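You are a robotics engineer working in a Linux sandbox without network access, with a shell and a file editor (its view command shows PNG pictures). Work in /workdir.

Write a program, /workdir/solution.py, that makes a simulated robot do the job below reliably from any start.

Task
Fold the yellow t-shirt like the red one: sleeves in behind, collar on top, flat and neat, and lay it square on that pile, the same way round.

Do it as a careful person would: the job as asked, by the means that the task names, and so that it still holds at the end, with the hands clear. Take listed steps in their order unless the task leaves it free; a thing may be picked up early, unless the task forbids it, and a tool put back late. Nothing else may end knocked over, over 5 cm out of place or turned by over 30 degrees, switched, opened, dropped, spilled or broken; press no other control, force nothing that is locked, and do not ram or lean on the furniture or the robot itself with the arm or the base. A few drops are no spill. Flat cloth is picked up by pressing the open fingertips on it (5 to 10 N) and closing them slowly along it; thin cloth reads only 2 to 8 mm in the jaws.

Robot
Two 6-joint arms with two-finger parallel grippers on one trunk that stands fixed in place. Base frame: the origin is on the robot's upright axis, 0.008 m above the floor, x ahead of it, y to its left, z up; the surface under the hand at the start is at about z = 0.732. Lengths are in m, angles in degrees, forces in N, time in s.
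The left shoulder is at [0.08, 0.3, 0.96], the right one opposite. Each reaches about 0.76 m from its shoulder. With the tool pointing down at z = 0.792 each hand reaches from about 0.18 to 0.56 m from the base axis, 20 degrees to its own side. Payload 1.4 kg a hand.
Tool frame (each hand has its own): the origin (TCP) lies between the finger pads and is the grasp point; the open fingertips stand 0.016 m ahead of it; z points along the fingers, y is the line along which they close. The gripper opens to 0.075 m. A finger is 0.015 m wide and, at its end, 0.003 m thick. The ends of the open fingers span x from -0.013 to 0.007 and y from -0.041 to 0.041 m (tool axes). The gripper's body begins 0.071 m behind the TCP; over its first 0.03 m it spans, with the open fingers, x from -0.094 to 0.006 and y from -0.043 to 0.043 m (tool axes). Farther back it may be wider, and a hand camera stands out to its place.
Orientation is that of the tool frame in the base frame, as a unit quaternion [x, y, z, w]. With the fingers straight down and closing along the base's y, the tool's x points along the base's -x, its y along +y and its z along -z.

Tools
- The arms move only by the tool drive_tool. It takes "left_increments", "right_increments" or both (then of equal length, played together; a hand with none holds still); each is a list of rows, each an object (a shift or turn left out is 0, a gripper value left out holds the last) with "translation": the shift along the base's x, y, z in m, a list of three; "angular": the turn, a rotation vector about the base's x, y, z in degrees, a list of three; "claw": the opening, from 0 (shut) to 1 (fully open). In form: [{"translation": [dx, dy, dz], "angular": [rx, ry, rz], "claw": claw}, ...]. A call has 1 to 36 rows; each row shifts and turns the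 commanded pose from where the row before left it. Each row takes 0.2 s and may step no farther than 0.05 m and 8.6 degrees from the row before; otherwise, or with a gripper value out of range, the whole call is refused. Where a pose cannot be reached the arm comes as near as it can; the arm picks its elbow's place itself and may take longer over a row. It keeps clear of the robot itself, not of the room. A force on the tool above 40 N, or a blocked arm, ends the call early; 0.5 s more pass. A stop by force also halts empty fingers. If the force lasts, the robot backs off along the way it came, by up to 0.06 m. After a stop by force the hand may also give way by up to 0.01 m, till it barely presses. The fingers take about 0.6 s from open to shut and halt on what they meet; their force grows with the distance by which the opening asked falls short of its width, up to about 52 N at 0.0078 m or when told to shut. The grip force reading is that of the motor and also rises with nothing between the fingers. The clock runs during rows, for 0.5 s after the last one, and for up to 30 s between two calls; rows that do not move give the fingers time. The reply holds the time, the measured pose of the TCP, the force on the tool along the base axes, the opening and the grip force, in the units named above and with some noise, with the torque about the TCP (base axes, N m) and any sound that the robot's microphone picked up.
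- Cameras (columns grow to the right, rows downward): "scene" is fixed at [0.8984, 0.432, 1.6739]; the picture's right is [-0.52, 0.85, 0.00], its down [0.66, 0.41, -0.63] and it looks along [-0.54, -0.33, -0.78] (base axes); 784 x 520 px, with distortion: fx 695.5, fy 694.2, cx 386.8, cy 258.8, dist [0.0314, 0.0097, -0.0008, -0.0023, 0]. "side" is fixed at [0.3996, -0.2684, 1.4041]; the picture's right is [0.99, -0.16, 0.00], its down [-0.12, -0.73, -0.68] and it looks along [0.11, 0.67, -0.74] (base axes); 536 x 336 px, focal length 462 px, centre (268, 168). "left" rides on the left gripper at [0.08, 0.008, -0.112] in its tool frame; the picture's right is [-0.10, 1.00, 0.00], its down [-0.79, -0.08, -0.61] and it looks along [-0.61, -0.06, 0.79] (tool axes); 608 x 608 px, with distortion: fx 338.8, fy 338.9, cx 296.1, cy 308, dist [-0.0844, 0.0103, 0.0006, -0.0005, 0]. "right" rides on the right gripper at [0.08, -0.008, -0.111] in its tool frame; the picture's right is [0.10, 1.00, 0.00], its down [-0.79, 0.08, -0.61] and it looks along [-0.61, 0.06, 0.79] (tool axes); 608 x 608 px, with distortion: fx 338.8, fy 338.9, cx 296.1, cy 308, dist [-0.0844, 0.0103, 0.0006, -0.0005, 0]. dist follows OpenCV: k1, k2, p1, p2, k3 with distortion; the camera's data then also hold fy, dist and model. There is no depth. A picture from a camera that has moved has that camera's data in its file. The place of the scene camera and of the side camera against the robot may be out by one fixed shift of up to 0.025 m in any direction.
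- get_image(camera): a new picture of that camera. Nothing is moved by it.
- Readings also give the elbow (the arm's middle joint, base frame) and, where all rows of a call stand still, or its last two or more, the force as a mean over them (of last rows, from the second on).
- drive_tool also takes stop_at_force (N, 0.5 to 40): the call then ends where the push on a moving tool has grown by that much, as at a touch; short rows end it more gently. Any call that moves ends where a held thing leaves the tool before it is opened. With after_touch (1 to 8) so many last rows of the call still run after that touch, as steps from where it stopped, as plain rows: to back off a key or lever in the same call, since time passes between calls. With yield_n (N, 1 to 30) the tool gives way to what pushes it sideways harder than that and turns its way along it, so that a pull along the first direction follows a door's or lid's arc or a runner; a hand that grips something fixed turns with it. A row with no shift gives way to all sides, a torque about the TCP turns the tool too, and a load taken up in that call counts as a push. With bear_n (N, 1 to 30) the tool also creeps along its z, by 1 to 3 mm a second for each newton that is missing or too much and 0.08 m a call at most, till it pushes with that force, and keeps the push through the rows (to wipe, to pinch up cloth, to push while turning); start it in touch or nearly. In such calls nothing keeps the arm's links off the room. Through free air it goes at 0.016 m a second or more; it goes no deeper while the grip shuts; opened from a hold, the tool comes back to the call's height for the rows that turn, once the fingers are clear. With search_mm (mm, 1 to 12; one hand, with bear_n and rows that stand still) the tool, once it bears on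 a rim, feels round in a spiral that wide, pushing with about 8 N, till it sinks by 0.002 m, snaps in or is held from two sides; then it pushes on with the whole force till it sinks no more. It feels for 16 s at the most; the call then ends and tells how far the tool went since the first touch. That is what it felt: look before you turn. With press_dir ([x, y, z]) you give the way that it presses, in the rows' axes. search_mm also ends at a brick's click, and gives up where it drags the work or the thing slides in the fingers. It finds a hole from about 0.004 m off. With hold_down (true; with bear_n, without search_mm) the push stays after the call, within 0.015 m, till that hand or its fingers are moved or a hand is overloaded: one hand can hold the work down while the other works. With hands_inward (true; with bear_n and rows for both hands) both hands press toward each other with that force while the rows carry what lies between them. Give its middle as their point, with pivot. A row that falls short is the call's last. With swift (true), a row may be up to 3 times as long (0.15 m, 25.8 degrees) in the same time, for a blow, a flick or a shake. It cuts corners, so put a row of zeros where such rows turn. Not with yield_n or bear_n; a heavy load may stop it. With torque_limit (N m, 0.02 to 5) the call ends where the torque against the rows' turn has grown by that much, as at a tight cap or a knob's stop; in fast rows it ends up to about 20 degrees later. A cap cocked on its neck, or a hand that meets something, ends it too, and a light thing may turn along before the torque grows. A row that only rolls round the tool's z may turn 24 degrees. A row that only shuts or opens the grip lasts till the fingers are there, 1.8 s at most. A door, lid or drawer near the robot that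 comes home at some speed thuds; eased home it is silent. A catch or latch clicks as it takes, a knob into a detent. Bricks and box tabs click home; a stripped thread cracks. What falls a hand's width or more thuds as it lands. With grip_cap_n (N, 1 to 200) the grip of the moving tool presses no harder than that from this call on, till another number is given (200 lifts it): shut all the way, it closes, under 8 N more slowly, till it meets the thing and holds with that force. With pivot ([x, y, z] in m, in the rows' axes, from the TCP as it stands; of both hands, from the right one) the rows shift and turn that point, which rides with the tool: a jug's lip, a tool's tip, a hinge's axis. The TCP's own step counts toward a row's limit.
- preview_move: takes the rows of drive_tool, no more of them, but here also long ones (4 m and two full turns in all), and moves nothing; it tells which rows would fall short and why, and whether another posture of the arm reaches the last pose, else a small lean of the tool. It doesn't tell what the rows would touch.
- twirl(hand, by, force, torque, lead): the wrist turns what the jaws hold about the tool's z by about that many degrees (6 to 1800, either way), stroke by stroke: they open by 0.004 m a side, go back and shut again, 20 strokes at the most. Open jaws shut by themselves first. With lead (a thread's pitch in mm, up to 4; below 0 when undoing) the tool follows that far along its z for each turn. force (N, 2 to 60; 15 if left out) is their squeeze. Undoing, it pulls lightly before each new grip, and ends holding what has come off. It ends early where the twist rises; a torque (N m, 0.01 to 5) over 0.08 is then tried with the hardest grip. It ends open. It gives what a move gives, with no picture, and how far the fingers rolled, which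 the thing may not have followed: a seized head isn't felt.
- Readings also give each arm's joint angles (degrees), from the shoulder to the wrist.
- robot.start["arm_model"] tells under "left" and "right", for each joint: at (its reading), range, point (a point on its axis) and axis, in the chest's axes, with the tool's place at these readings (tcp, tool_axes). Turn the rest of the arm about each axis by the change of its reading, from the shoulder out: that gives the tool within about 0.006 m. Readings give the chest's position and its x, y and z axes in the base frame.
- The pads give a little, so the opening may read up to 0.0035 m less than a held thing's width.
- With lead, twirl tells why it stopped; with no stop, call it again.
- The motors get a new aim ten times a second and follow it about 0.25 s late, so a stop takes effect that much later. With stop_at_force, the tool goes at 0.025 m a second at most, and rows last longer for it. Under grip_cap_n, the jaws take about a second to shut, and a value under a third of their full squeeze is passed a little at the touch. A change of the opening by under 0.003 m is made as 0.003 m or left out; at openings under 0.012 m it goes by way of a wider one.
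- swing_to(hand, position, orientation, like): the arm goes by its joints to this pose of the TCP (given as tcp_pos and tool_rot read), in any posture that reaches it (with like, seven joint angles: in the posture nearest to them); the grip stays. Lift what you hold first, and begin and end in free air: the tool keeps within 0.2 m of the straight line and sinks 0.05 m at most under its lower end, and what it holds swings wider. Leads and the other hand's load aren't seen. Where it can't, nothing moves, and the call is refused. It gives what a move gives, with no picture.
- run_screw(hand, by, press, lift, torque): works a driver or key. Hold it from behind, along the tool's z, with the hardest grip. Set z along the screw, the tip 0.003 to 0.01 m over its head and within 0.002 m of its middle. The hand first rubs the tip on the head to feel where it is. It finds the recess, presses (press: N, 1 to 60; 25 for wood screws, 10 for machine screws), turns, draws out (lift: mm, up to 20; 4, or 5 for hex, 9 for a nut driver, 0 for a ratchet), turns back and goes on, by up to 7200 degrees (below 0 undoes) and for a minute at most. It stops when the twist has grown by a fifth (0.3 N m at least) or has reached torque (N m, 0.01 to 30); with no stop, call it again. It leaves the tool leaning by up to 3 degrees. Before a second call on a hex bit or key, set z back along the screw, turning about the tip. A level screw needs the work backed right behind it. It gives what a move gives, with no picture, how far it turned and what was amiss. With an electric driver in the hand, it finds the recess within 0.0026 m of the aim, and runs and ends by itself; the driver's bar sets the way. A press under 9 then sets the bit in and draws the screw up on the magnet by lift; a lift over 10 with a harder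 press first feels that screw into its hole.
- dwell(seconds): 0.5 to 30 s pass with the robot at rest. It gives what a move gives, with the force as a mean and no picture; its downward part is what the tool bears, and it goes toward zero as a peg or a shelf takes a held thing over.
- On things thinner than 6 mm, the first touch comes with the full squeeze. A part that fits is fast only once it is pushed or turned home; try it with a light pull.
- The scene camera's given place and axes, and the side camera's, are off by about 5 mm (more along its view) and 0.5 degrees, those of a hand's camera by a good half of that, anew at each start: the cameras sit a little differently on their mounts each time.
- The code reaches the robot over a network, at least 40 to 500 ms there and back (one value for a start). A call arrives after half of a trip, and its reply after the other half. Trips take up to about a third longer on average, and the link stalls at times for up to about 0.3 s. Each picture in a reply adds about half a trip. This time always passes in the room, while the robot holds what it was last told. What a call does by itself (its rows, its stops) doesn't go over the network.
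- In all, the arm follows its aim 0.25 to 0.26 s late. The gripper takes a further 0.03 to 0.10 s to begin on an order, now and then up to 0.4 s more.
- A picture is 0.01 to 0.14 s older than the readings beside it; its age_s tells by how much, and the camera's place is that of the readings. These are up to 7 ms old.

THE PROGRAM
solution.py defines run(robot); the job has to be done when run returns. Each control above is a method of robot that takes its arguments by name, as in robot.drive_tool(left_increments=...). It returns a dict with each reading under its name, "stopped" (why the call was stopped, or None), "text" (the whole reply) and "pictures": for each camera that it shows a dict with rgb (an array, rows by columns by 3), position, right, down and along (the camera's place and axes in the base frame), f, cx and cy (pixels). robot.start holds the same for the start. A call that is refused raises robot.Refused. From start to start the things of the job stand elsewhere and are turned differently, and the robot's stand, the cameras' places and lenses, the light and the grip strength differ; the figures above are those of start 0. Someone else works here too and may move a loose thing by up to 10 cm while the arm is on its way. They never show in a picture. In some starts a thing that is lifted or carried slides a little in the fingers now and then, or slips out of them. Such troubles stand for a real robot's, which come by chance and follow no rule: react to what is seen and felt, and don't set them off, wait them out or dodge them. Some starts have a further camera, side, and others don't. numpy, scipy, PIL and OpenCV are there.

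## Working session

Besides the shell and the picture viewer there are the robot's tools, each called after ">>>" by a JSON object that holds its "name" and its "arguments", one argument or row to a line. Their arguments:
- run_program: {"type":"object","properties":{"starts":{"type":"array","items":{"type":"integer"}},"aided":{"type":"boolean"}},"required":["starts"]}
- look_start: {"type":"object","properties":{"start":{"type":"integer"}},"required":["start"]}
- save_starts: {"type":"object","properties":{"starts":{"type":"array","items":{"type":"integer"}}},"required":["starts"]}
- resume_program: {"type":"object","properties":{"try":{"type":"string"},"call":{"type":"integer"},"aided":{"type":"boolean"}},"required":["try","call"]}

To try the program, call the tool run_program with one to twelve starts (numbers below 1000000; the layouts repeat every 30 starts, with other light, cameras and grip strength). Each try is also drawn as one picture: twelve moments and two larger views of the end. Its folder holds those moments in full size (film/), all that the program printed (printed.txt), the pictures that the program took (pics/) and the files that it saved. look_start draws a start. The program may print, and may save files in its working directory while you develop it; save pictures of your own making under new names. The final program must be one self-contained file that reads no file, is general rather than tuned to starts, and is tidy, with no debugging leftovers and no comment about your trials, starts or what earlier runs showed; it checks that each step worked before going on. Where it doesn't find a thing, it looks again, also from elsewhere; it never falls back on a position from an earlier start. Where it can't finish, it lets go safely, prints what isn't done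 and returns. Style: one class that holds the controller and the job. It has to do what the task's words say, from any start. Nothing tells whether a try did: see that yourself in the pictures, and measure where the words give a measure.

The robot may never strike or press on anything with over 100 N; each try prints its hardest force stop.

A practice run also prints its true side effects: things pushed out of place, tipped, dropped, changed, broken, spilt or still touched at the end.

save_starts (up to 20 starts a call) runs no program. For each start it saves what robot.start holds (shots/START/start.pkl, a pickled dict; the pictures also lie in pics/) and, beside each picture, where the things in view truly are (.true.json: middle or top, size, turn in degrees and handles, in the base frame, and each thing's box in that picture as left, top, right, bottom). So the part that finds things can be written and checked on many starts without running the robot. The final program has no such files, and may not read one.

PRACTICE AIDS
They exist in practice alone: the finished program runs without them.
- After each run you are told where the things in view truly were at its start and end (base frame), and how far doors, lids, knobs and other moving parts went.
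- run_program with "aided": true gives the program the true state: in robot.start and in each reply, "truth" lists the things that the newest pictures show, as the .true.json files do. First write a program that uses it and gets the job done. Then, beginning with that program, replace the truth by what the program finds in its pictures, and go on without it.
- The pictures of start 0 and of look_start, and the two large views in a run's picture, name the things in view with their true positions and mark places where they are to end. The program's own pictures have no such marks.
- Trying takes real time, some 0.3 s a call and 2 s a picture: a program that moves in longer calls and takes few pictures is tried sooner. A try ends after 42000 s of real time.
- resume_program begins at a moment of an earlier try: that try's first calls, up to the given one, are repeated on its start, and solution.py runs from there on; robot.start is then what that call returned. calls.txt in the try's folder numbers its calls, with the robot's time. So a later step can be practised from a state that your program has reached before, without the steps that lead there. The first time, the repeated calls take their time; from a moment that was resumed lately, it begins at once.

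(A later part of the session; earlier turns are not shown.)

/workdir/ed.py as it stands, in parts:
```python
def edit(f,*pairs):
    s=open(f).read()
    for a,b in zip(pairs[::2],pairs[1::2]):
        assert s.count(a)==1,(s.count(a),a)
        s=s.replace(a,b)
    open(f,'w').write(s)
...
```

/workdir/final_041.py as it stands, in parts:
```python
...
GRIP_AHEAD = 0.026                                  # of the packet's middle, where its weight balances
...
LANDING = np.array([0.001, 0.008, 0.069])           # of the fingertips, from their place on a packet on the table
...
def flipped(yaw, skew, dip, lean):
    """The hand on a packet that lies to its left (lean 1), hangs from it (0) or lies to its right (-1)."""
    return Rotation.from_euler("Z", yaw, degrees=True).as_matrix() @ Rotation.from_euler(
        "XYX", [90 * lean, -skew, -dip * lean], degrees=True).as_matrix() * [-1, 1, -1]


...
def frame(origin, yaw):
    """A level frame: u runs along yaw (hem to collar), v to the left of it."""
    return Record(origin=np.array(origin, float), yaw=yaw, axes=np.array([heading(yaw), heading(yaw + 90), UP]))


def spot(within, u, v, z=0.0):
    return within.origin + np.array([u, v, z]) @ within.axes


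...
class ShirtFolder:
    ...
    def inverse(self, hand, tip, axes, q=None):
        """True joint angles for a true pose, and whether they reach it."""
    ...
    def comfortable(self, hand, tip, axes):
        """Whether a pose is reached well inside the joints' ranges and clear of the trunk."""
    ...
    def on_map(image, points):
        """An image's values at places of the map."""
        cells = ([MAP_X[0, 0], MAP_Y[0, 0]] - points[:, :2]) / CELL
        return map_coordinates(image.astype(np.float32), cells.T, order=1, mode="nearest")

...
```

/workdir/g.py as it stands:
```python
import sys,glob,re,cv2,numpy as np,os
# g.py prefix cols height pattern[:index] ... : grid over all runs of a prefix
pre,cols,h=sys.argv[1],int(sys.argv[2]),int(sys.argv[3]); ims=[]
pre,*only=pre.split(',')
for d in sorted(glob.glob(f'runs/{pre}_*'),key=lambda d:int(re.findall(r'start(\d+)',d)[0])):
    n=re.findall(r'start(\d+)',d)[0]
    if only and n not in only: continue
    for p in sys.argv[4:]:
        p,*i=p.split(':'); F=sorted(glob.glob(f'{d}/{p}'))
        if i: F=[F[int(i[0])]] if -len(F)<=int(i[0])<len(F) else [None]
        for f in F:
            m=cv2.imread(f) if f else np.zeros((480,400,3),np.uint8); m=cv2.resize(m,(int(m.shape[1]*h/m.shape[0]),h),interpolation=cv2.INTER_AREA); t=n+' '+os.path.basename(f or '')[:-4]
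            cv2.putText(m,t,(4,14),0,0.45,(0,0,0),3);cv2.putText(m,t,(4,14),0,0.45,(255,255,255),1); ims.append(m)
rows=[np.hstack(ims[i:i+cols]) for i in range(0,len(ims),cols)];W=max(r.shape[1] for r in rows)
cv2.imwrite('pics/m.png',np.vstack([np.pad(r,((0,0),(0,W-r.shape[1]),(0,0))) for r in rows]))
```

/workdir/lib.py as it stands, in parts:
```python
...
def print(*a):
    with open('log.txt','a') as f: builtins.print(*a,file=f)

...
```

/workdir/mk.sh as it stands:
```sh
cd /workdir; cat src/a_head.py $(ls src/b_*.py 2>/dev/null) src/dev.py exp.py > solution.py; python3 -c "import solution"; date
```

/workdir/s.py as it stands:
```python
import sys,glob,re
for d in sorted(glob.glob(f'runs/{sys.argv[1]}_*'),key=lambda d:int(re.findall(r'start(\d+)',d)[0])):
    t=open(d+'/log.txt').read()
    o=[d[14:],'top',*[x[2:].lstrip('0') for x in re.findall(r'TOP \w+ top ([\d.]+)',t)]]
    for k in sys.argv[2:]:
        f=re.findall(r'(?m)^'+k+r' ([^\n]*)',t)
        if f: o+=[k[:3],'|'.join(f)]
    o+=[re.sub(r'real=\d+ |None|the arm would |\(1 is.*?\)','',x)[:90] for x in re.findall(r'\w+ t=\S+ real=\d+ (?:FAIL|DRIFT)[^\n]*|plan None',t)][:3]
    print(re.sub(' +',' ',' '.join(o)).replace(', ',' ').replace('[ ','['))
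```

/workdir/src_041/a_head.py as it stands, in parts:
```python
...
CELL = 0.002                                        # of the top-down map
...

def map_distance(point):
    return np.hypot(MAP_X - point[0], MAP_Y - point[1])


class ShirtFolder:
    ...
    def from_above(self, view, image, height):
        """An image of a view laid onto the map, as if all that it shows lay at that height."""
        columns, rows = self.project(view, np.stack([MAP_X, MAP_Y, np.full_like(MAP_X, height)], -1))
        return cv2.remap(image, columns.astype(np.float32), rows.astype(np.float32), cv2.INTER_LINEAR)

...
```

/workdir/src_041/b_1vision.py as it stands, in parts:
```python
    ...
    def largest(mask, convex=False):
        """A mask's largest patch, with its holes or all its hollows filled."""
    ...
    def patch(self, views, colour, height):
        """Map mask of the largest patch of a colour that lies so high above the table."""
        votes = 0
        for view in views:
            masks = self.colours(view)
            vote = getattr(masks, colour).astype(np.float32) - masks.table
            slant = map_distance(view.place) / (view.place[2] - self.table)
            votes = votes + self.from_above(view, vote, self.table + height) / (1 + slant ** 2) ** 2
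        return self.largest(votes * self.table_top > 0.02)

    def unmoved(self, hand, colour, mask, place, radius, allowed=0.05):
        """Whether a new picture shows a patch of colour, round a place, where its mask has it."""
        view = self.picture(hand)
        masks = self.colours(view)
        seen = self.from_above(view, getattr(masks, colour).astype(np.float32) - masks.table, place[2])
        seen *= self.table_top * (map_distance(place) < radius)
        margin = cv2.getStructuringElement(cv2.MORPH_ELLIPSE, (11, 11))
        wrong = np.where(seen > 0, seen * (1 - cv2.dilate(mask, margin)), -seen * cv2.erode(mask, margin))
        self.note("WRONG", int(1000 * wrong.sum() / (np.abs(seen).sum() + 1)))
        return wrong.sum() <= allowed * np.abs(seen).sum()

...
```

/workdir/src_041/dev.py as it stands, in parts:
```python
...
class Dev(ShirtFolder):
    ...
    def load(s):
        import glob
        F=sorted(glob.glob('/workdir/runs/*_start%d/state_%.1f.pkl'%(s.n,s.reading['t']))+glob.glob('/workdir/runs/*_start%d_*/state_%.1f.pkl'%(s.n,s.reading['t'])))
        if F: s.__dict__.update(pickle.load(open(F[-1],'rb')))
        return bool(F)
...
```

```bash
cd /workdir && python3 s.py 048 NEAR GOT PINCH PACKET CARRY END; python3 g.py 048 10 250 'T*before*' 'T*after*' 'T*sleeve*:-1' 'T*packet*:-1' 'T*end*:-1'
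```

```text
205 top 31 28 32 NEA A [0.297 -0.022] -4 0.637 GOT [0.32 0.023] -14 0.653 PIN 2.7|2.3|2.9|2.2|2.0 plan plan plan 
355 top 28 29 31 34 44 118 89 NEA A [0.297 -0.023] -4 0.637 GOT [0.309 -0.01 ] -8 0.649 PIN 4.6|2.5|3.6|1.8|1.3|2.9 2.2 PAC [198 184] -0.7 CAR 20 28 56 END [9 -11] 9 [200 179] [-89 113 -104 82]|[9 -11] 8 [202 178] [-91 115 -102 84]
505 top 30 24 31 33 45 101 80 NEA B [0.302 -0.028] -3 0.639 GOT [0.311 -0.001] -7 0.641 PIN 2.0|2.4|1.2|1.6|1.4 3.0 PAC [205 197] -0.9 CAR 20 28 56 END [3 -5] 10 [204 186] [-100 112 -101 94]|[0 -6] 10 [208 185] [-102 111 -98 94]
565 top 26 26 27 37 36 107 84 NEA B [0.31 -0.026] -4 0.645 GOT [0.32 -0.011] -6 0.651 PIN 2.7|2.0|1.5|1.0|2.2 2.9 PAC [200 182] -1.3 CAR 20 28 56 END [2 1] 1 [197 179] [-95 102 -90 91]|[1 -4] 3 [196 182] [-94 102 -95 89]
595 top 24 27 26 35 40 105 76 NEA C [0.316 -0.026] -3 0.651 GOT [0.331 -0.005] -8 0.662 PIN 4.0|2.2|2.0|1.5|2.2 4.0 PAC [200 191] 1.3 CAR 20 28 56 END [2 8] 6 [202 190] [-100 106 -89 106]|[3 5] 6 [202 184] [-104 108 -88 100]
625 top 29 28 28 34 41 118 76 NEA C [0.297 -0.026] -3 0.636 GOT [0.316 0.017] -10 0.645 PIN 2.4|2.1|2.8|1.8|0.0 3.2|1.4 2.4 PAC [200 189] -0.7 CAR 20 28 56 END [3 -4] 6 [201 184] [-92 106 -100 92]|[5 1] 3 [207 179] [-97 110 -91 93]
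```

View /workdir/pics/m.png

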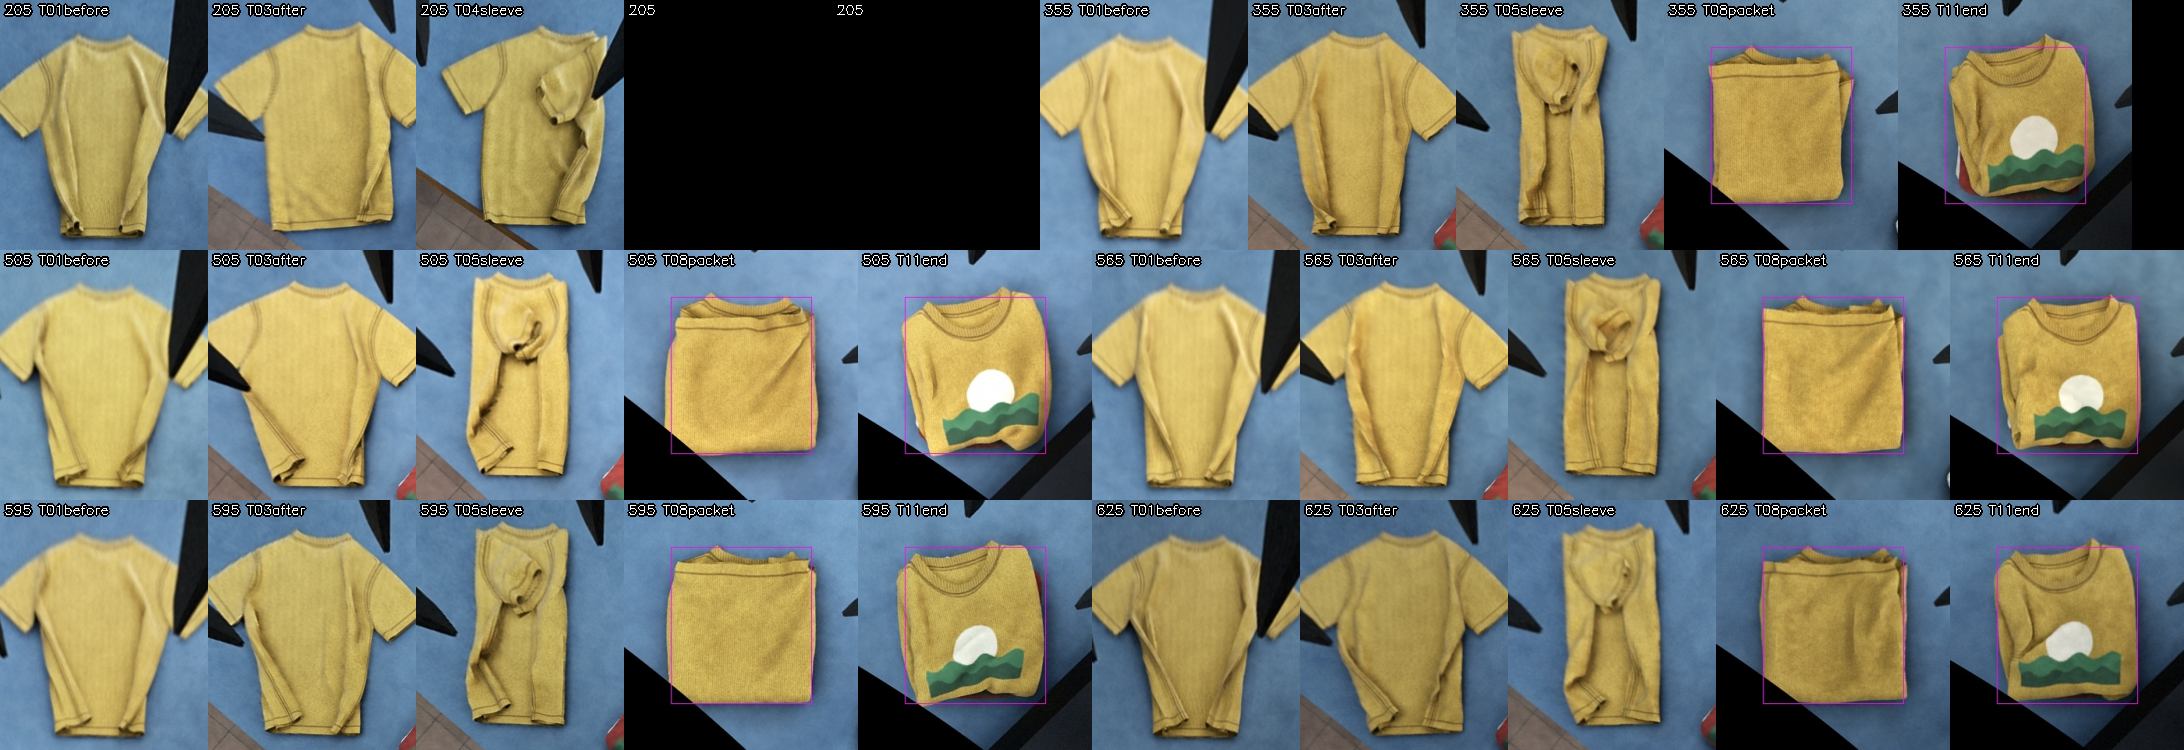

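```bash
cd /workdir && grep -E "^(plan|follow|SIDE|PINCH|NEAR|GOT|cal)" runs/048_start205/log.txt | cut -c1-170; echo; grep -E "^(plan|follow|SIDE|PINCH|NEAR|GOT|cal|MID)" runs/048_start565/log.txt | cut -c1-170; grep -A1 -E "^(carry|lay_on|pat)" runs/048_start565/log.txt | cut -c1-200; python3 g.py 048,355,505,565,595,625 5 400 'T*end*:0' ; cp pics/m.png pics/m1.png;  python3 g.py 048,355,505,565,595,625 5 400 'T*end*:-1'; python3 -c "
import cv2,numpy as np
cv2.imwrite('pics/m.png',np.vstack([cv2.imread('pics/m1.png'),cv2.imread('pics/m.png')]))"
```

```text
cal 0.6144112810732516 0.7305401074251724 [np.float64(0.7315237852729558), np.float64(0.7314001179232558)]
plan ('left', array([-36.,   0.,   0.]), array([-36.,   0.,   0.])) [0.0256 0.148 ] (0.022, np.float64(0.1508121775623839))
PINCH 2.7
follow [0.444  0.1058 0.7305] -35.9974973475036
plan ('left', array([-36.,   5.,   0.]), array([-36.,   5.,   0.])) [0.0221 0.1461] (0.022, np.float64(0.1508121775623839))
PINCH 2.3
follow [0.434  0.106  0.7305] -34.356047519885564
NEAR A [ 0.297 -0.022] -4 0.637
plan (array([55.644,  5.   ,  0.   ]), array([85.644,  5.   ,  0.   ]))
PINCH 2.9
follow [0.3202 0.0228 0.7305] -14.163912737819576
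GOT [0.32  0.023] -14 0.653
plan ('right', array([-14.,   0.,   0.]), array([-14.,   0.,   0.])) [0.0402 0.122 ] (0.022, np.float64(0.1508121775623839))
PINCH 2.2
follow [0.3142 0.0189 0.7305] -14.212192127673465
plan ('right', array([-14.,  35.,   0.]), array([-14.,  35.,   0.])) [0.2219 0.2005] [0.2991 0.2349]
PINCH 2.0
follow [0.3142 0.0189 0.7305] -14.212227698575479
SIDE [54, 78, 85, 83, 89]
plan None [0.3427 0.6147] (0.022, np.float64(0.1508121775623839))
plan None [0.3557 0.6147] (0.035, np.float64(0.1508121775623839))
plan None [0.3707 0.6147] (0.05, np.float64(0.1508121775623839))
plan None [0.3907 0.6147] (0.07, np.float64(0.1508121775623839))
plan None [0.4207 0.6147] (0.1, np.float64(0.1508121775623839))

cal 0.6450688973031846 0.7355880238611059 [np.float64(0.7366338982070056), np.float64(0.7359213543332973)]
plan ('left', array([-36.,   0.,   0.]), array([-36.,   0.,   0.])) [0.0249 0.1487] (0.022, np.float64(0.1515230211546046))
PINCH 2.7
follow [0.4437 0.1017 0.7356] -34.92560892703253
plan ('left', array([-35.,   5.,   0.]), array([-35.,   5.,   0.])) [0.0244 0.1508] (0.022, np.float64(0.1515230211546046))
PINCH 2.0
follow [0.4362 0.1037 0.7356] -33.9312491186908
NEAR B [ 0.31  -0.026] -4 0.645
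follow [ 0.3202 -0.0107  0.7356] -5.858702283371803
GOT [ 0.32  -0.011] -6 0.651
plan ('right', array([-6., 40.,  0.]), array([-6., 40.,  0.])) [0.2566 0.2102] [0.2953 0.2364]
PINCH 1.5
follow [ 0.3202 -0.0107  0.7356] -5.858771012276327
SIDE [80, 84, 84, 80, 87]
plan ('left', array([-6., 45.,  0.]), array([ -6.,  45., -10.])) [0.2713 0.2155] [0.2953 0.2364]
PINCH 1.0
follow [ 0.3197 -0.0113  0.7356] -5.455024706843842
SIDE [97, 99, 96, 97, 95]
plan [(array([-105.,   26.,    0.]), array([-85.,  26.,   0.])), (array([95., 26.,  0.]), array([75., 26.,  0.]))]
PINCH 2.2 2.9
MID 0.004 -0.005
carry t=199.5 real=776 
    r [ 0.3848 -0.1891  0.1138] err [ 1.9  0.9 -0.9] [ 0.2 -0.2  0.6] F [0.5, 0.7, -0.3] w 0.0078 16.0 q [ 17   7 126  27  99  69]
carry t=202.8 real=841 
    r [ 0.2573 -0.321   0.1442] err [ 2.1  0.7 -0.2] [ 0.4 -0.3 -0.2] F [-1.0, -1.0, 0.6] w 0.0078 15.6 q [  8 -11 136  50 110  28]
carry t=205.8 real=897 
    r [ 0.3307 -0.255   0.0689] err [ 1.3 -1.  -0.1] [ 0.  -0.5 -0.2] F [-2.3, -1.8, 0.7] w 0.0078 16.3 q [ 19  40  97  68 113  49]
lay_on_pile t=208.8 real=930 
    r [ 0.3539 -0.1936  0.1273] err [-1.6 -0.6 -2.9] [-0.1  0.4 -0.1] F [2.8, 1.0, -0.5] w 0.0401 0.1 q [ 26  38  83  79 111  56]
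--
pat t=230.9 real=1090 
    r [ 0.2023 -0.264   0.1012] err [ 0.8 -4.4 -1.8] [-0.7 -0.2  0.1] F [0.1, -0.3, -2.0] w 0.0498 0.1 q [ -9   7 136  55  77  33]
```

View /workdir/pics/m.png

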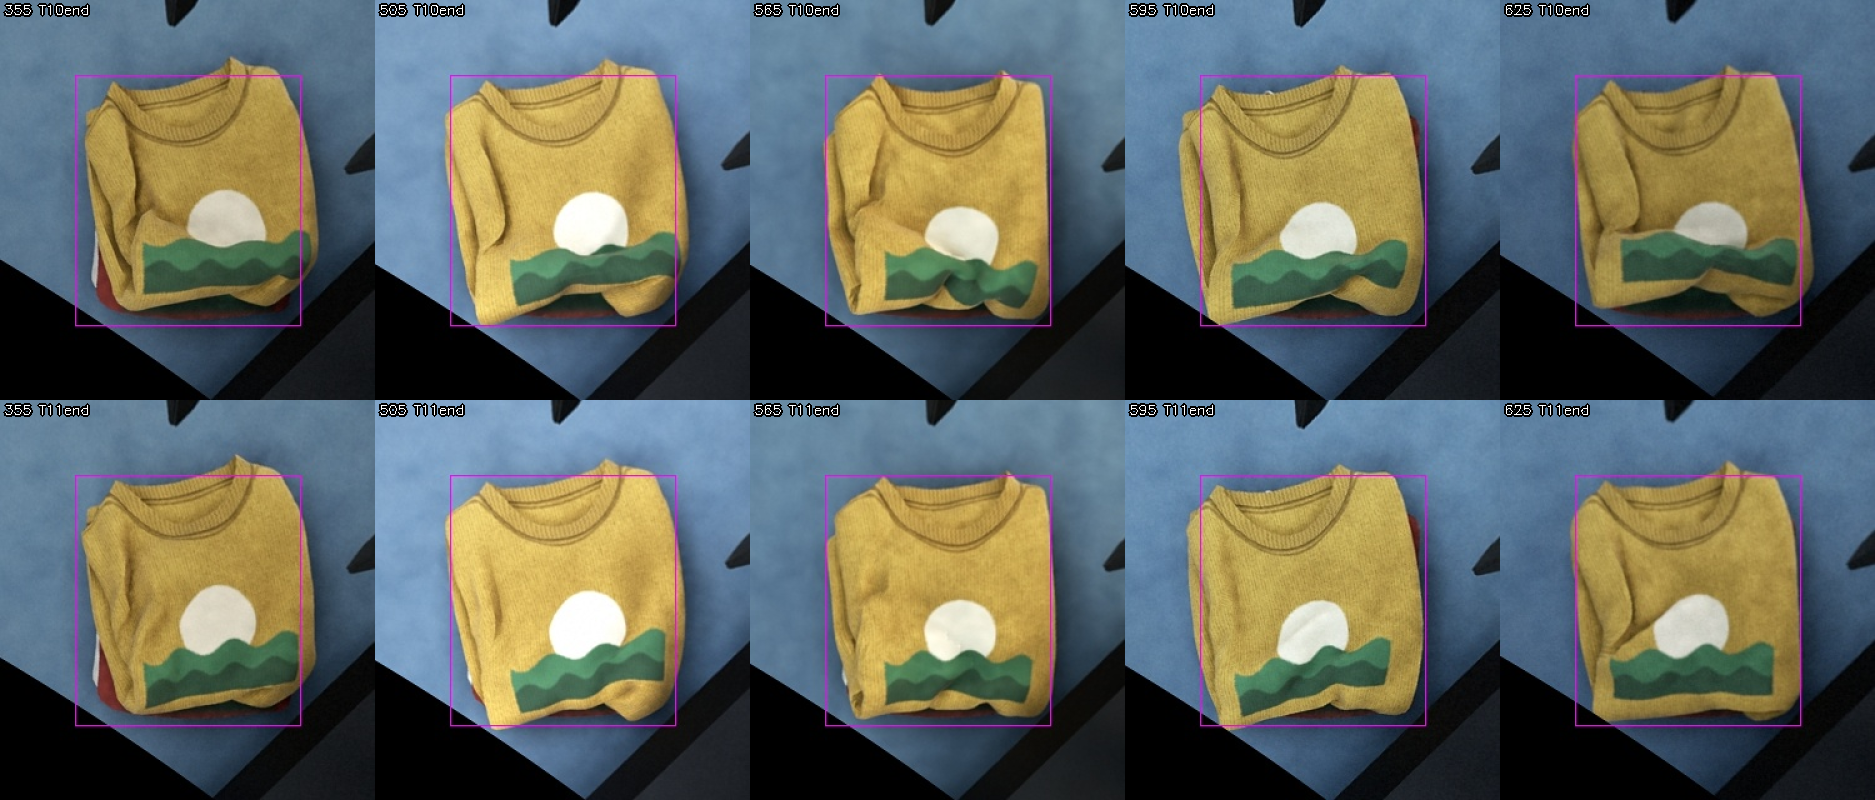

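```bash
cd /workdir && cat > t25.py <<'E'
import pickle,numpy as np
from final_041 import *
class R: start=pickle.load(open('shots/25/start.pkl','rb'))
c=ShirtFolder(R); c.table=0.735
for yaw in (-44,-50):
  P=frame([0.282,-0.273,c.table],yaw)
  landing=spot(P,*LANDING+[GRIP_AHEAD,0.042,0])
  for s in (10,20,30,40,50):
    print(yaw,s,[(d,np.degrees(c.inverse('right',landing,flipped(P.yaw,s,d,-1))[0][3]).round().astype(int).item(),c.comfortable('right',landing,flipped(P.yaw,s,d,-1))) for d in range(24,58,4)])
E
python3 t25.py; ls runs/048_start205/pics/*.png | tail -3;  python3 g.py 048,205 4 400 'pics/*left.png:-1' 'pics/*right.png:-1' '*drawn*'
```

```text
-44 10 [(24, 88, False), (28, 88, False), (32, 88, False), (36, 88, False), (40, 88, False), (44, 86, False), (48, 81, True), (52, 76, True), (56, 72, True)]
-44 20 [(24, 88, False), (28, 88, False), (32, 88, False), (36, 88, False), (40, 85, False), (44, 81, True), (48, 76, True), (52, 72, True), (56, 68, True)]
-44 30 [(24, 88, False), (28, 88, False), (32, 88, False), (36, 83, True), (40, 79, True), (44, 75, True), (48, 71, True), (52, 67, True), (56, 63, True)]
-44 40 [(24, 88, False), (28, 85, False), (32, 80, True), (36, 75, True), (40, 71, True), (44, 67, True), (48, 64, True), (52, 60, True), (56, 57, True)]
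-44 50 [(24, 80, True), (28, 75, True), (32, 70, True), (36, 66, True), (40, 62, True), (44, 59, True), (48, 56, True), (52, 53, True), (56, 51, True)]
-50 10 [(24, 88, False), (28, 88, False), (32, 88, False), (36, 88, False), (40, 88, False), (44, 88, False), (48, 83, True), (52, 78, True), (56, 74, True)]
-50 20 [(24, 88, False), (28, 88, False), (32, 88, False), (36, 88, False), (40, 88, False), (44, 83, True), (48, 79, True), (52, 74, True), (56, 70, True)]
-50 30 [(24, 88, False), (28, 88, False), (32, 88, False), (36, 87, False), (40, 82, True), (44, 78, True), (48, 74, True), (52, 70, True), (56, 66, True)]
-50 40 [(24, 88, False), (28, 88, False), (32, 84, True), (36, 79, True), (40, 75, True), (44, 71, True), (48, 67, True), (52, 64, True), (56, 60, True)]
-50 50 [(24, 85, False), (28, 80, True), (32, 75, True), (36, 71, True), (40, 67, True), (44, 63, True), (48, 60, True), (52, 57, True), (56, 54, True)]
runs/048_start205/pics/121_right.png
runs/048_start205/pics/129_left.png
runs/048_start205/pics/130_right.png
```

View /workdir/pics/m.png

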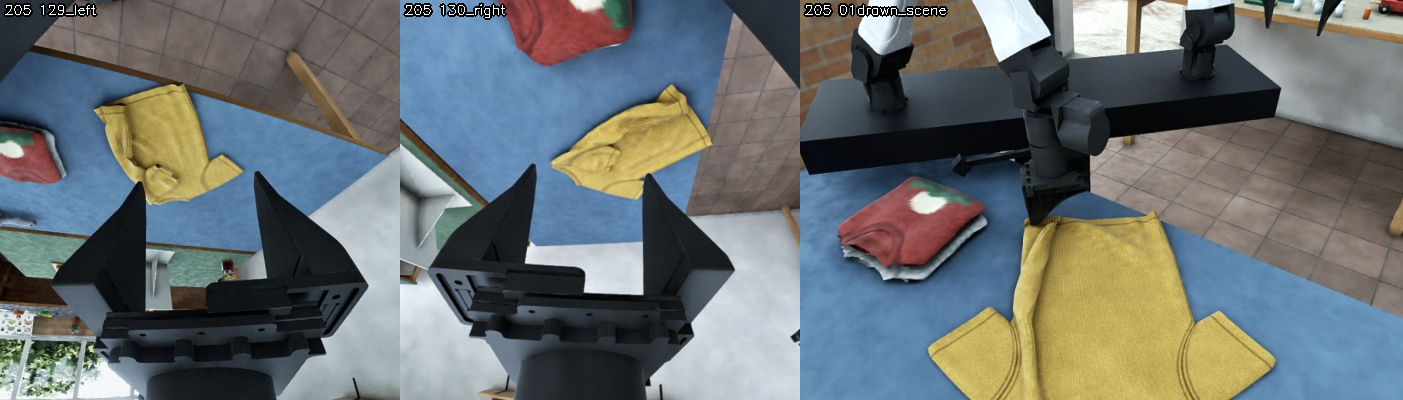

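```bash
cd /workdir && for r in 037 038 040; do for d in runs/${r}_*; do n=${d##*start}; echo -n "$((n%30)):$(grep CARRY $d/log.txt | tail -1 | cut -d' ' -f2) $(grep END $d/log.txt | tail -1 | sed 's/END //; s/  */ /g' | cut -d']' -f1-2)]; "; done; echo; done; cp solution.py /tmp/dev.py; cp final_041.py solution.py; python3 ev.py 039 | cut -c1-70; cp /tmp/dev.py solution.py
```

```text
1:20 [ 5 -5] 1 [193 185]; 3:20 [ 5 -9] 2 [184 193]; 4:40 [ 4 -11] 3 [194 199]; 5:20 [3 1] 1 [195 180]; 6:20 [-1 0] -2 [199 184]; 7:20 [-16 11] 1 [201 182]; 10:20 [5 1] 2 [196 182]; 12:15 [4 0] 2 [195 183]; 14:20 [ 7 -3] 2 [197 178]; 15:30 [-1 -9] 2 [193 194]; 16:20 [0 1] -1 [201 180]; 17:20 [ 4 -4] -3 [192 177]; 
0:20 [3 3] 0 [195 182]; 2:55 [ 0 -6] 1 [204 171]; 3:20 [5 3] 3 [187 176]; 4:40 [ 3 -6] 5 [192 187]; 7:20 [0 4] 3 [202 175]; 9:20 [3 7] -1 [198 170]; 13:50 [ 2 -9] 1 [197 174]; 15:30 [-2 -3] 0 [196 181]; 18:20 [1 3] 3 [194 189]; 19:20 [3 3] -1 [197 171]; 4:40 [ 1 -1] 2 [197 190]; 7:20 [3 1] 1 [209 166]; 
2:55 [-2 -2] 0 [199 174]; 3:20 [0 6] -2 [192 172]; 4:40 [ 2 10] 3 [201 169]; 6:25 [-3 7] -1 [196 185]; 7:20 [-7 9] 4 [202 160]; 11:5 [ 3 -8] 1 [197 186]; 12:15 [-2 2] -2 [195 183]; 15:30 [-8 2] 3 [202 180]; 6:25 [ 1 -2] 2 [196 180]; 6:25 [4 0] -0 [193 181]; 6:25 [-3 3] -1 [198 178]; 6:25 [-4 13] 2 [195 181]; 
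781 off [4 0] yaw -2 size [198 186] edges [-1  4  0  4] worst size/edg
782 off [ 2 -3] yaw -2 size [197 180] edges [-1 -2  4  0] worst size/e
785 off [3 3] yaw 1 size [195 180] edges [-7  2 -1  3] worst size/edge
786 off [ 5 -6] yaw 0 size [194 204] edges [-8  3 18  6] worst size/ed
788 off [ 4 -3] yaw 2 size [194 188] edges [-7  3  7  1] worst size/ed
790 off [ 9 -1] yaw 2 size [191 176] edges [-14   6   1  -2] worst siz
791 off [  7 -14] yaw 3 size [197 186] edges [ -8   8  19 -10] worst s
792 off [  5 -10] yaw -5 size [194 195] edges [-1  7 15  0] worst size
793 off [ 2 -6] yaw 1 size [201 179] edges [-1  3  5 -6] worst size/ed
794 off [ 7 -6] yaw 5 size [195 179] edges [-3  7  8 -4] worst size/ed
796 off [7 1] yaw -2 size [195 178] edges [-10   7  -1  -1] worst size
797 off [ 6 -7] yaw -1 size [196 174] edges [ -7   5   4 -10] worst si
```

```bash
cd /workdir && python3 - <<'E'
from ed import *
edit('src/b_1vision.py',
'''        """Map mask of the largest patch of a colour that lies so high above the table."""''',
'''        """Map mask of the largest patch of a colour that lies so high above the table, less any thin streaks."""''',
'''        return self.largest(votes * self.table_top > 0.02)
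''','''        mask = self.largest(votes * self.table_top > 0.02)
        return self.largest(mask & cv2.dilate(cv2.erode(mask, disc(0.014)), disc(0.04)))
''',
'''        margin = cv2.getStructuringElement(cv2.MORPH_ELLIPSE, (11, 11))
''','''        margin = disc(0.01)
''')
edit('src/a_head.py','''def map_distance(point):''','''def disc(radius):
    return cv2.getStructuringElement(cv2.MORPH_ELLIPSE, (2 * round(radius / CELL) + 1,) * 2)


def map_distance(point):''')
E
cat > t26.py <<'E'
import pickle,glob,json,numpy as np,cv2
from solution import *
d='runs/048_start205'
class R: start=pickle.load(open('shots/205/start.pkl','rb'))
c=ShirtFolder(R); c.__dict__.update(pickle.load(open(sorted(glob.glob(d+'/state*'))[0],'rb')))
V=c.views
for v,f in zip(V,('129_left','130_right')): v.rgb=cv2.imread(f'{d}/pics/{f}.png')[...,::-1].copy()
import final_041
a=final_041.ShirtFolder.patch(c,V,'yellow',0.004); b=c.patch(V,'yellow',0.004)
im=c.from_above(V[0],V[0].rgb,c.table)[...,::-1].copy()
cv2.imwrite('pics/m.png',np.hstack([im[:,:550],np.dstack([a*255,b*255,c.table_top*90])[:,:550]]))
hsv=cv2.cvtColor(im,cv2.COLOR_BGR2HSV); print(np.percentile(hsv[a>b],[10,50,90],axis=0),np.percentile(hsv[b>0],[2,50,90],axis=0))
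E
sh mk.sh; python3 t26.py
```

```text
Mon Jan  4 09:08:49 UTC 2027
[[ 14.  68.  81.]
 [ 16. 123. 101.]
 [ 17. 145. 124.]] [[ 21.  83.  64.]
 [ 24. 128. 181.]
 [ 25. 146. 197.]]
```

View /workdir/pics/m.png

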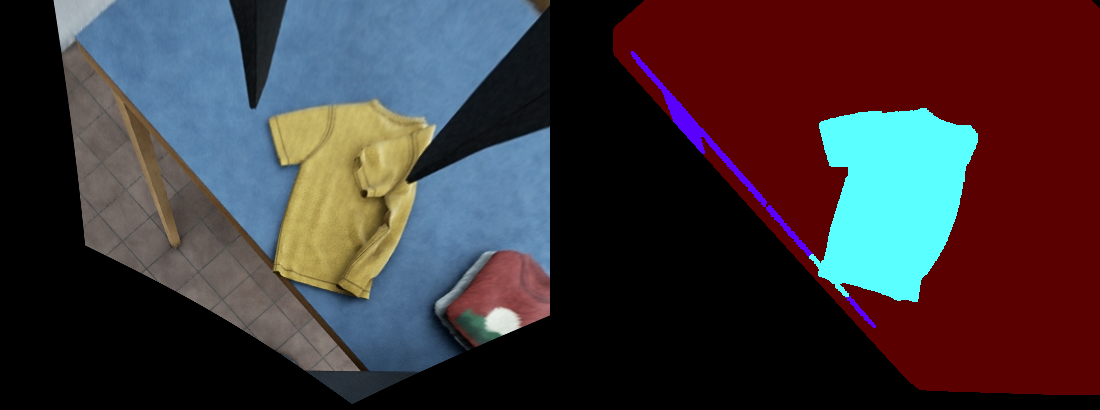

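```bash
cd /workdir && cp src_041/b_1vision.py src/ && cp src_041/a_head.py src/ && cat > t27.py <<'E'
import glob,cv2,numpy as np,re
from final_041 import *
out=[];worst=[]
for d in sorted(glob.glob('runs/03[789]_*')+glob.glob('runs/04[018]_*')):
    L=[];H=[]
    for f in sorted(glob.glob(d+'/pics/*t.png'))[14::2]:
        im=cv2.imread(f); h,s,v=cv2.split(cv2.cvtColor(cv2.GaussianBlur(im,(0,0),0.8),cv2.COLOR_BGR2HSV))
        y=(h>=15)&(h<=38)&(s>70)&(v>60)
        if y.sum()<3000: continue
        m=np.median(h[y]); a=ShirtFolder.largest(y); b=ShirtFolder.largest(y&(h>=m-5))
        lost=cv2.erode((a>b).astype(np.uint8),np.ones((2,2))).sum(); L.append(lost); H.append(m); worst.append((int(lost),f,m))
    out.append('%s h%d-%d lost %d'%(d[14:],np.percentile(H,10),max(H),max(L)))
print('; '.join(out))
ims=[]
for lost,f,m in sorted(worst)[::-1][:12]:
    im=cv2.imread(f); h,s,v=cv2.split(cv2.cvtColor(cv2.GaussianBlur(im,(0,0),0.8),cv2.COLOR_BGR2HSV)); y=(h>=15)&(h<=38)&(s>70)&(v>60)
    im[ShirtFolder.largest(y)>ShirtFolder.largest(y&(h>=m-5))]=(255,0,255); ims.append(cv2.resize(im,(300,300),interpolation=cv2.INTER_AREA))
cv2.imwrite('pics/m.png',np.vstack([np.hstack(ims[:6]),np.hstack(ims[6:])]))
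E
python3 t27.py
```

```text
691 h18-24 lost 5; 693 h16-21 lost 0; 694 h19-23 lost 0; 695 h17-23 lost 0; 696 h19-24 lost 0; 697 h20-24 lost 0; 700 h18-23 lost 25; 702 h21-24 lost 33; 704 h18-23 lost 0; 705 h19-22 lost 0; 706 h18-25 lost 5; 707 h19-25 lost 0; 720 h19-24 lost 8; 722 h16-24 lost 24; 723 h18-24 lost 28; 724 h19-24 lost 0; 727 h19-23 lost 0; 729 h19-24 lost 116; 733 h17-23 lost 0; 735 h18-24 lost 0; 738 h18-24 lost 0; 739 h18-24 lost 0; 754 h17-24 lost 3; 757 h19-25 lost 0; 781 h19-25 lost 129; 782 h18-23 lost 56; 785 h19-31 lost 3525; 786 h17-22 lost 0; 788 h18-24 lost 627; 790 h18-24 lost 0; 791 h19-25 lost 0; 792 h20-26 lost 7; 793 h17-23 lost 3; 794 h19-26 lost 0; 796 h18-24 lost 0; 797 h19-25 lost 84; 812 h19-24 lost 0; 813 h19-25 lost 201; 814 h19-23 lost 0; 816 h19-28 lost 0; 817 h20-22 lost 0; 821 h20-27 lost 0; 822 h20-23 lost 0; 825 h21-26 lost 696; 846 h18-23 lost 319; 876 h19-28 lost 5595; 906 h19-24 lost 0; 936 h19-24 lost 128; 20 h18-23 lost 0; 21 h18-25 lost 107; 22 h18-24 lost 1; 23 h17-23 lost 12; 24 h19-24 lost 0; 25 h23-24 lost 126; 26 h18-23 lost 197; 27 h18-25 lost 587; 28 h19-24 lost 398; 29 h18-23 lost 37; 205 h23-24 lost 671; 355 h21-23 lost 42; 505 h20-24 lost 1555; 565 h20-23 lost 35; 595 h22-24 lost 2246; 625 h21-23 lost 562
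```

View /workdir/pics/m.png

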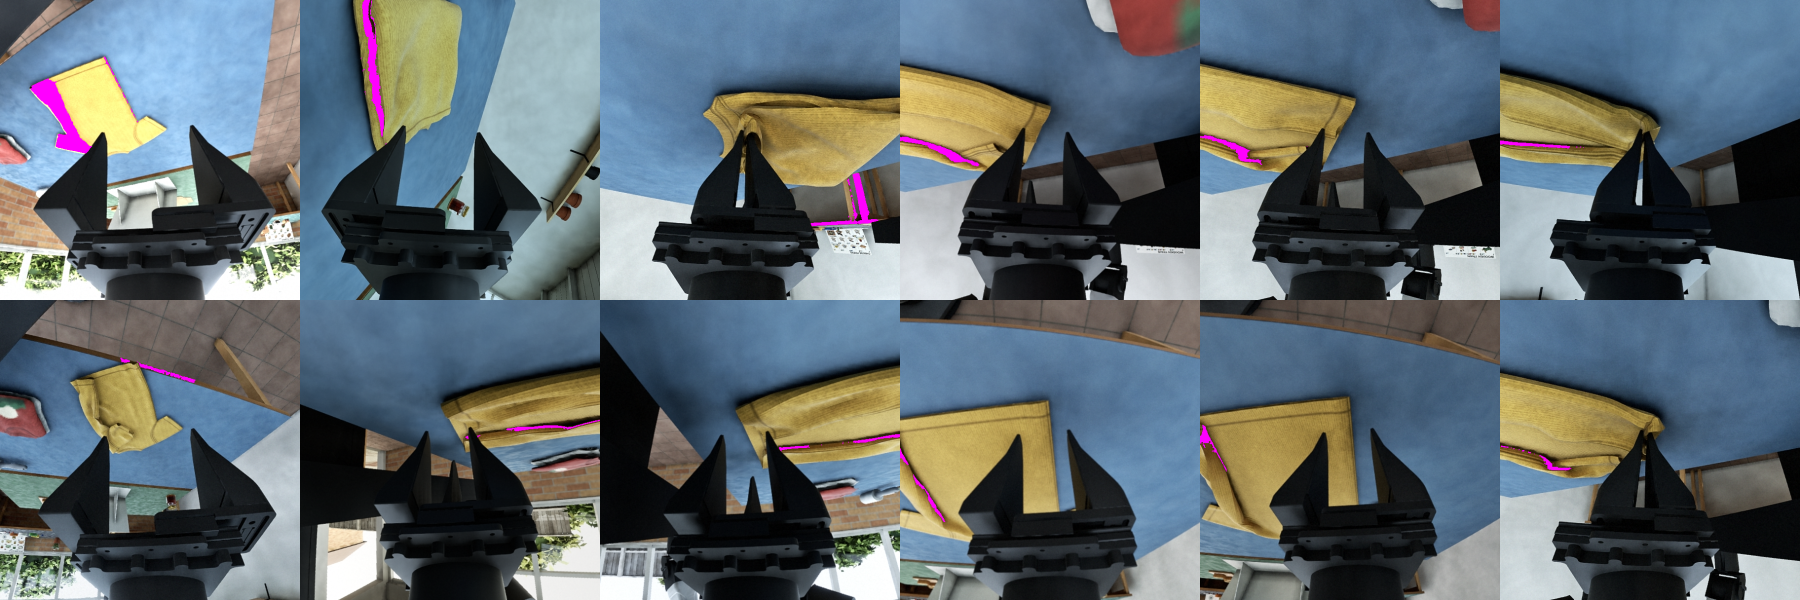

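```bash
cd /workdir && cat > t28.py <<'E'
import glob,cv2,numpy as np,re,pickle,json
from final_041 import *
out=[];ims=[]
for d in sorted(glob.glob('runs/03[78]_*')+glob.glob('runs/04[08]_*')):
    F=sorted(glob.glob(d+'/state*'),key=lambda f:float(f.split('_')[-1][:-4]))
    if not F: continue
    S=pickle.load(open(F[0],'rb')); n=int(d[14:]); T={}
    for f in glob.glob(f'shots/{n%30}/pics/*.true.json'):
        for t in json.load(open(f))['things']: T[t['name']]=t
    hull=ShirtFolder.largest(S['bare_table'],True); D=(cv2.distanceTransform(hull,cv2.DIST_L2,5)-cv2.distanceTransform(1-hull,cv2.DIST_L2,5))*2
    out.append((n%30,int(ShirtFolder.on_map(D,np.array(T['yellow t-shirt']['own_corners'])).min()),int(D[S['cloth']>0].min()),int(D[S['pile'].mask>0].min())))
    if n%30 in(18,12,25,8) and len(ims)<6: ims.append(cv2.resize(np.dstack([S['bare_table']*150,S['cloth']*255,hull*90+S['pile'].mask*160]),None,fx=.5,fy=.5))
print(sorted(out)); cv2.imwrite('pics/m.png',np.hstack(ims[:5]))
E
python3 t28.py
```

```text
[(0, 26, 24, 144), (1, 80, 72, 68), (2, 54, 48, 186), (2, 55, 45, 178), (3, 63, 68, 81), (3, 65, 70, 81), (3, 67, 72, 81), (4, 53, 58, 85), (4, 53, 58, 87), (4, 53, 58, 87), (4, 55, 56, 84), (5, 24, 20, 88), (6, 75, 76, 84), (6, 75, 79, 85), (6, 76, 77, 84), (6, 76, 77, 84), (6, 76, 78, 85), (6, 76, 79, 85), (7, 35, 46, 148), (7, 35, 47, 150), (7, 35, 52, 150), (7, 36, 50, 150), (9, 29, 32, 85), (10, 30, 22, 151), (11, 113, 104, 90), (12, 29, 28, 42), (12, 30, 30, 44), (13, 30, 20, 190), (14, 92, 81, 140), (15, 58, 68, 75), (15, 58, 68, 78), (15, 59, 72, 78), (16, 46, 35, 115), (17, 43, 50, 120), (18, 23, 12, 44), (19, 55, 56, 88), (25, 67, 60, 26), (25, 67, 60, 30), (25, 67, 65, 28), (25, 67, 66, 27), (25, 67, 68, 32), (25, 68, 64, 30)]
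```

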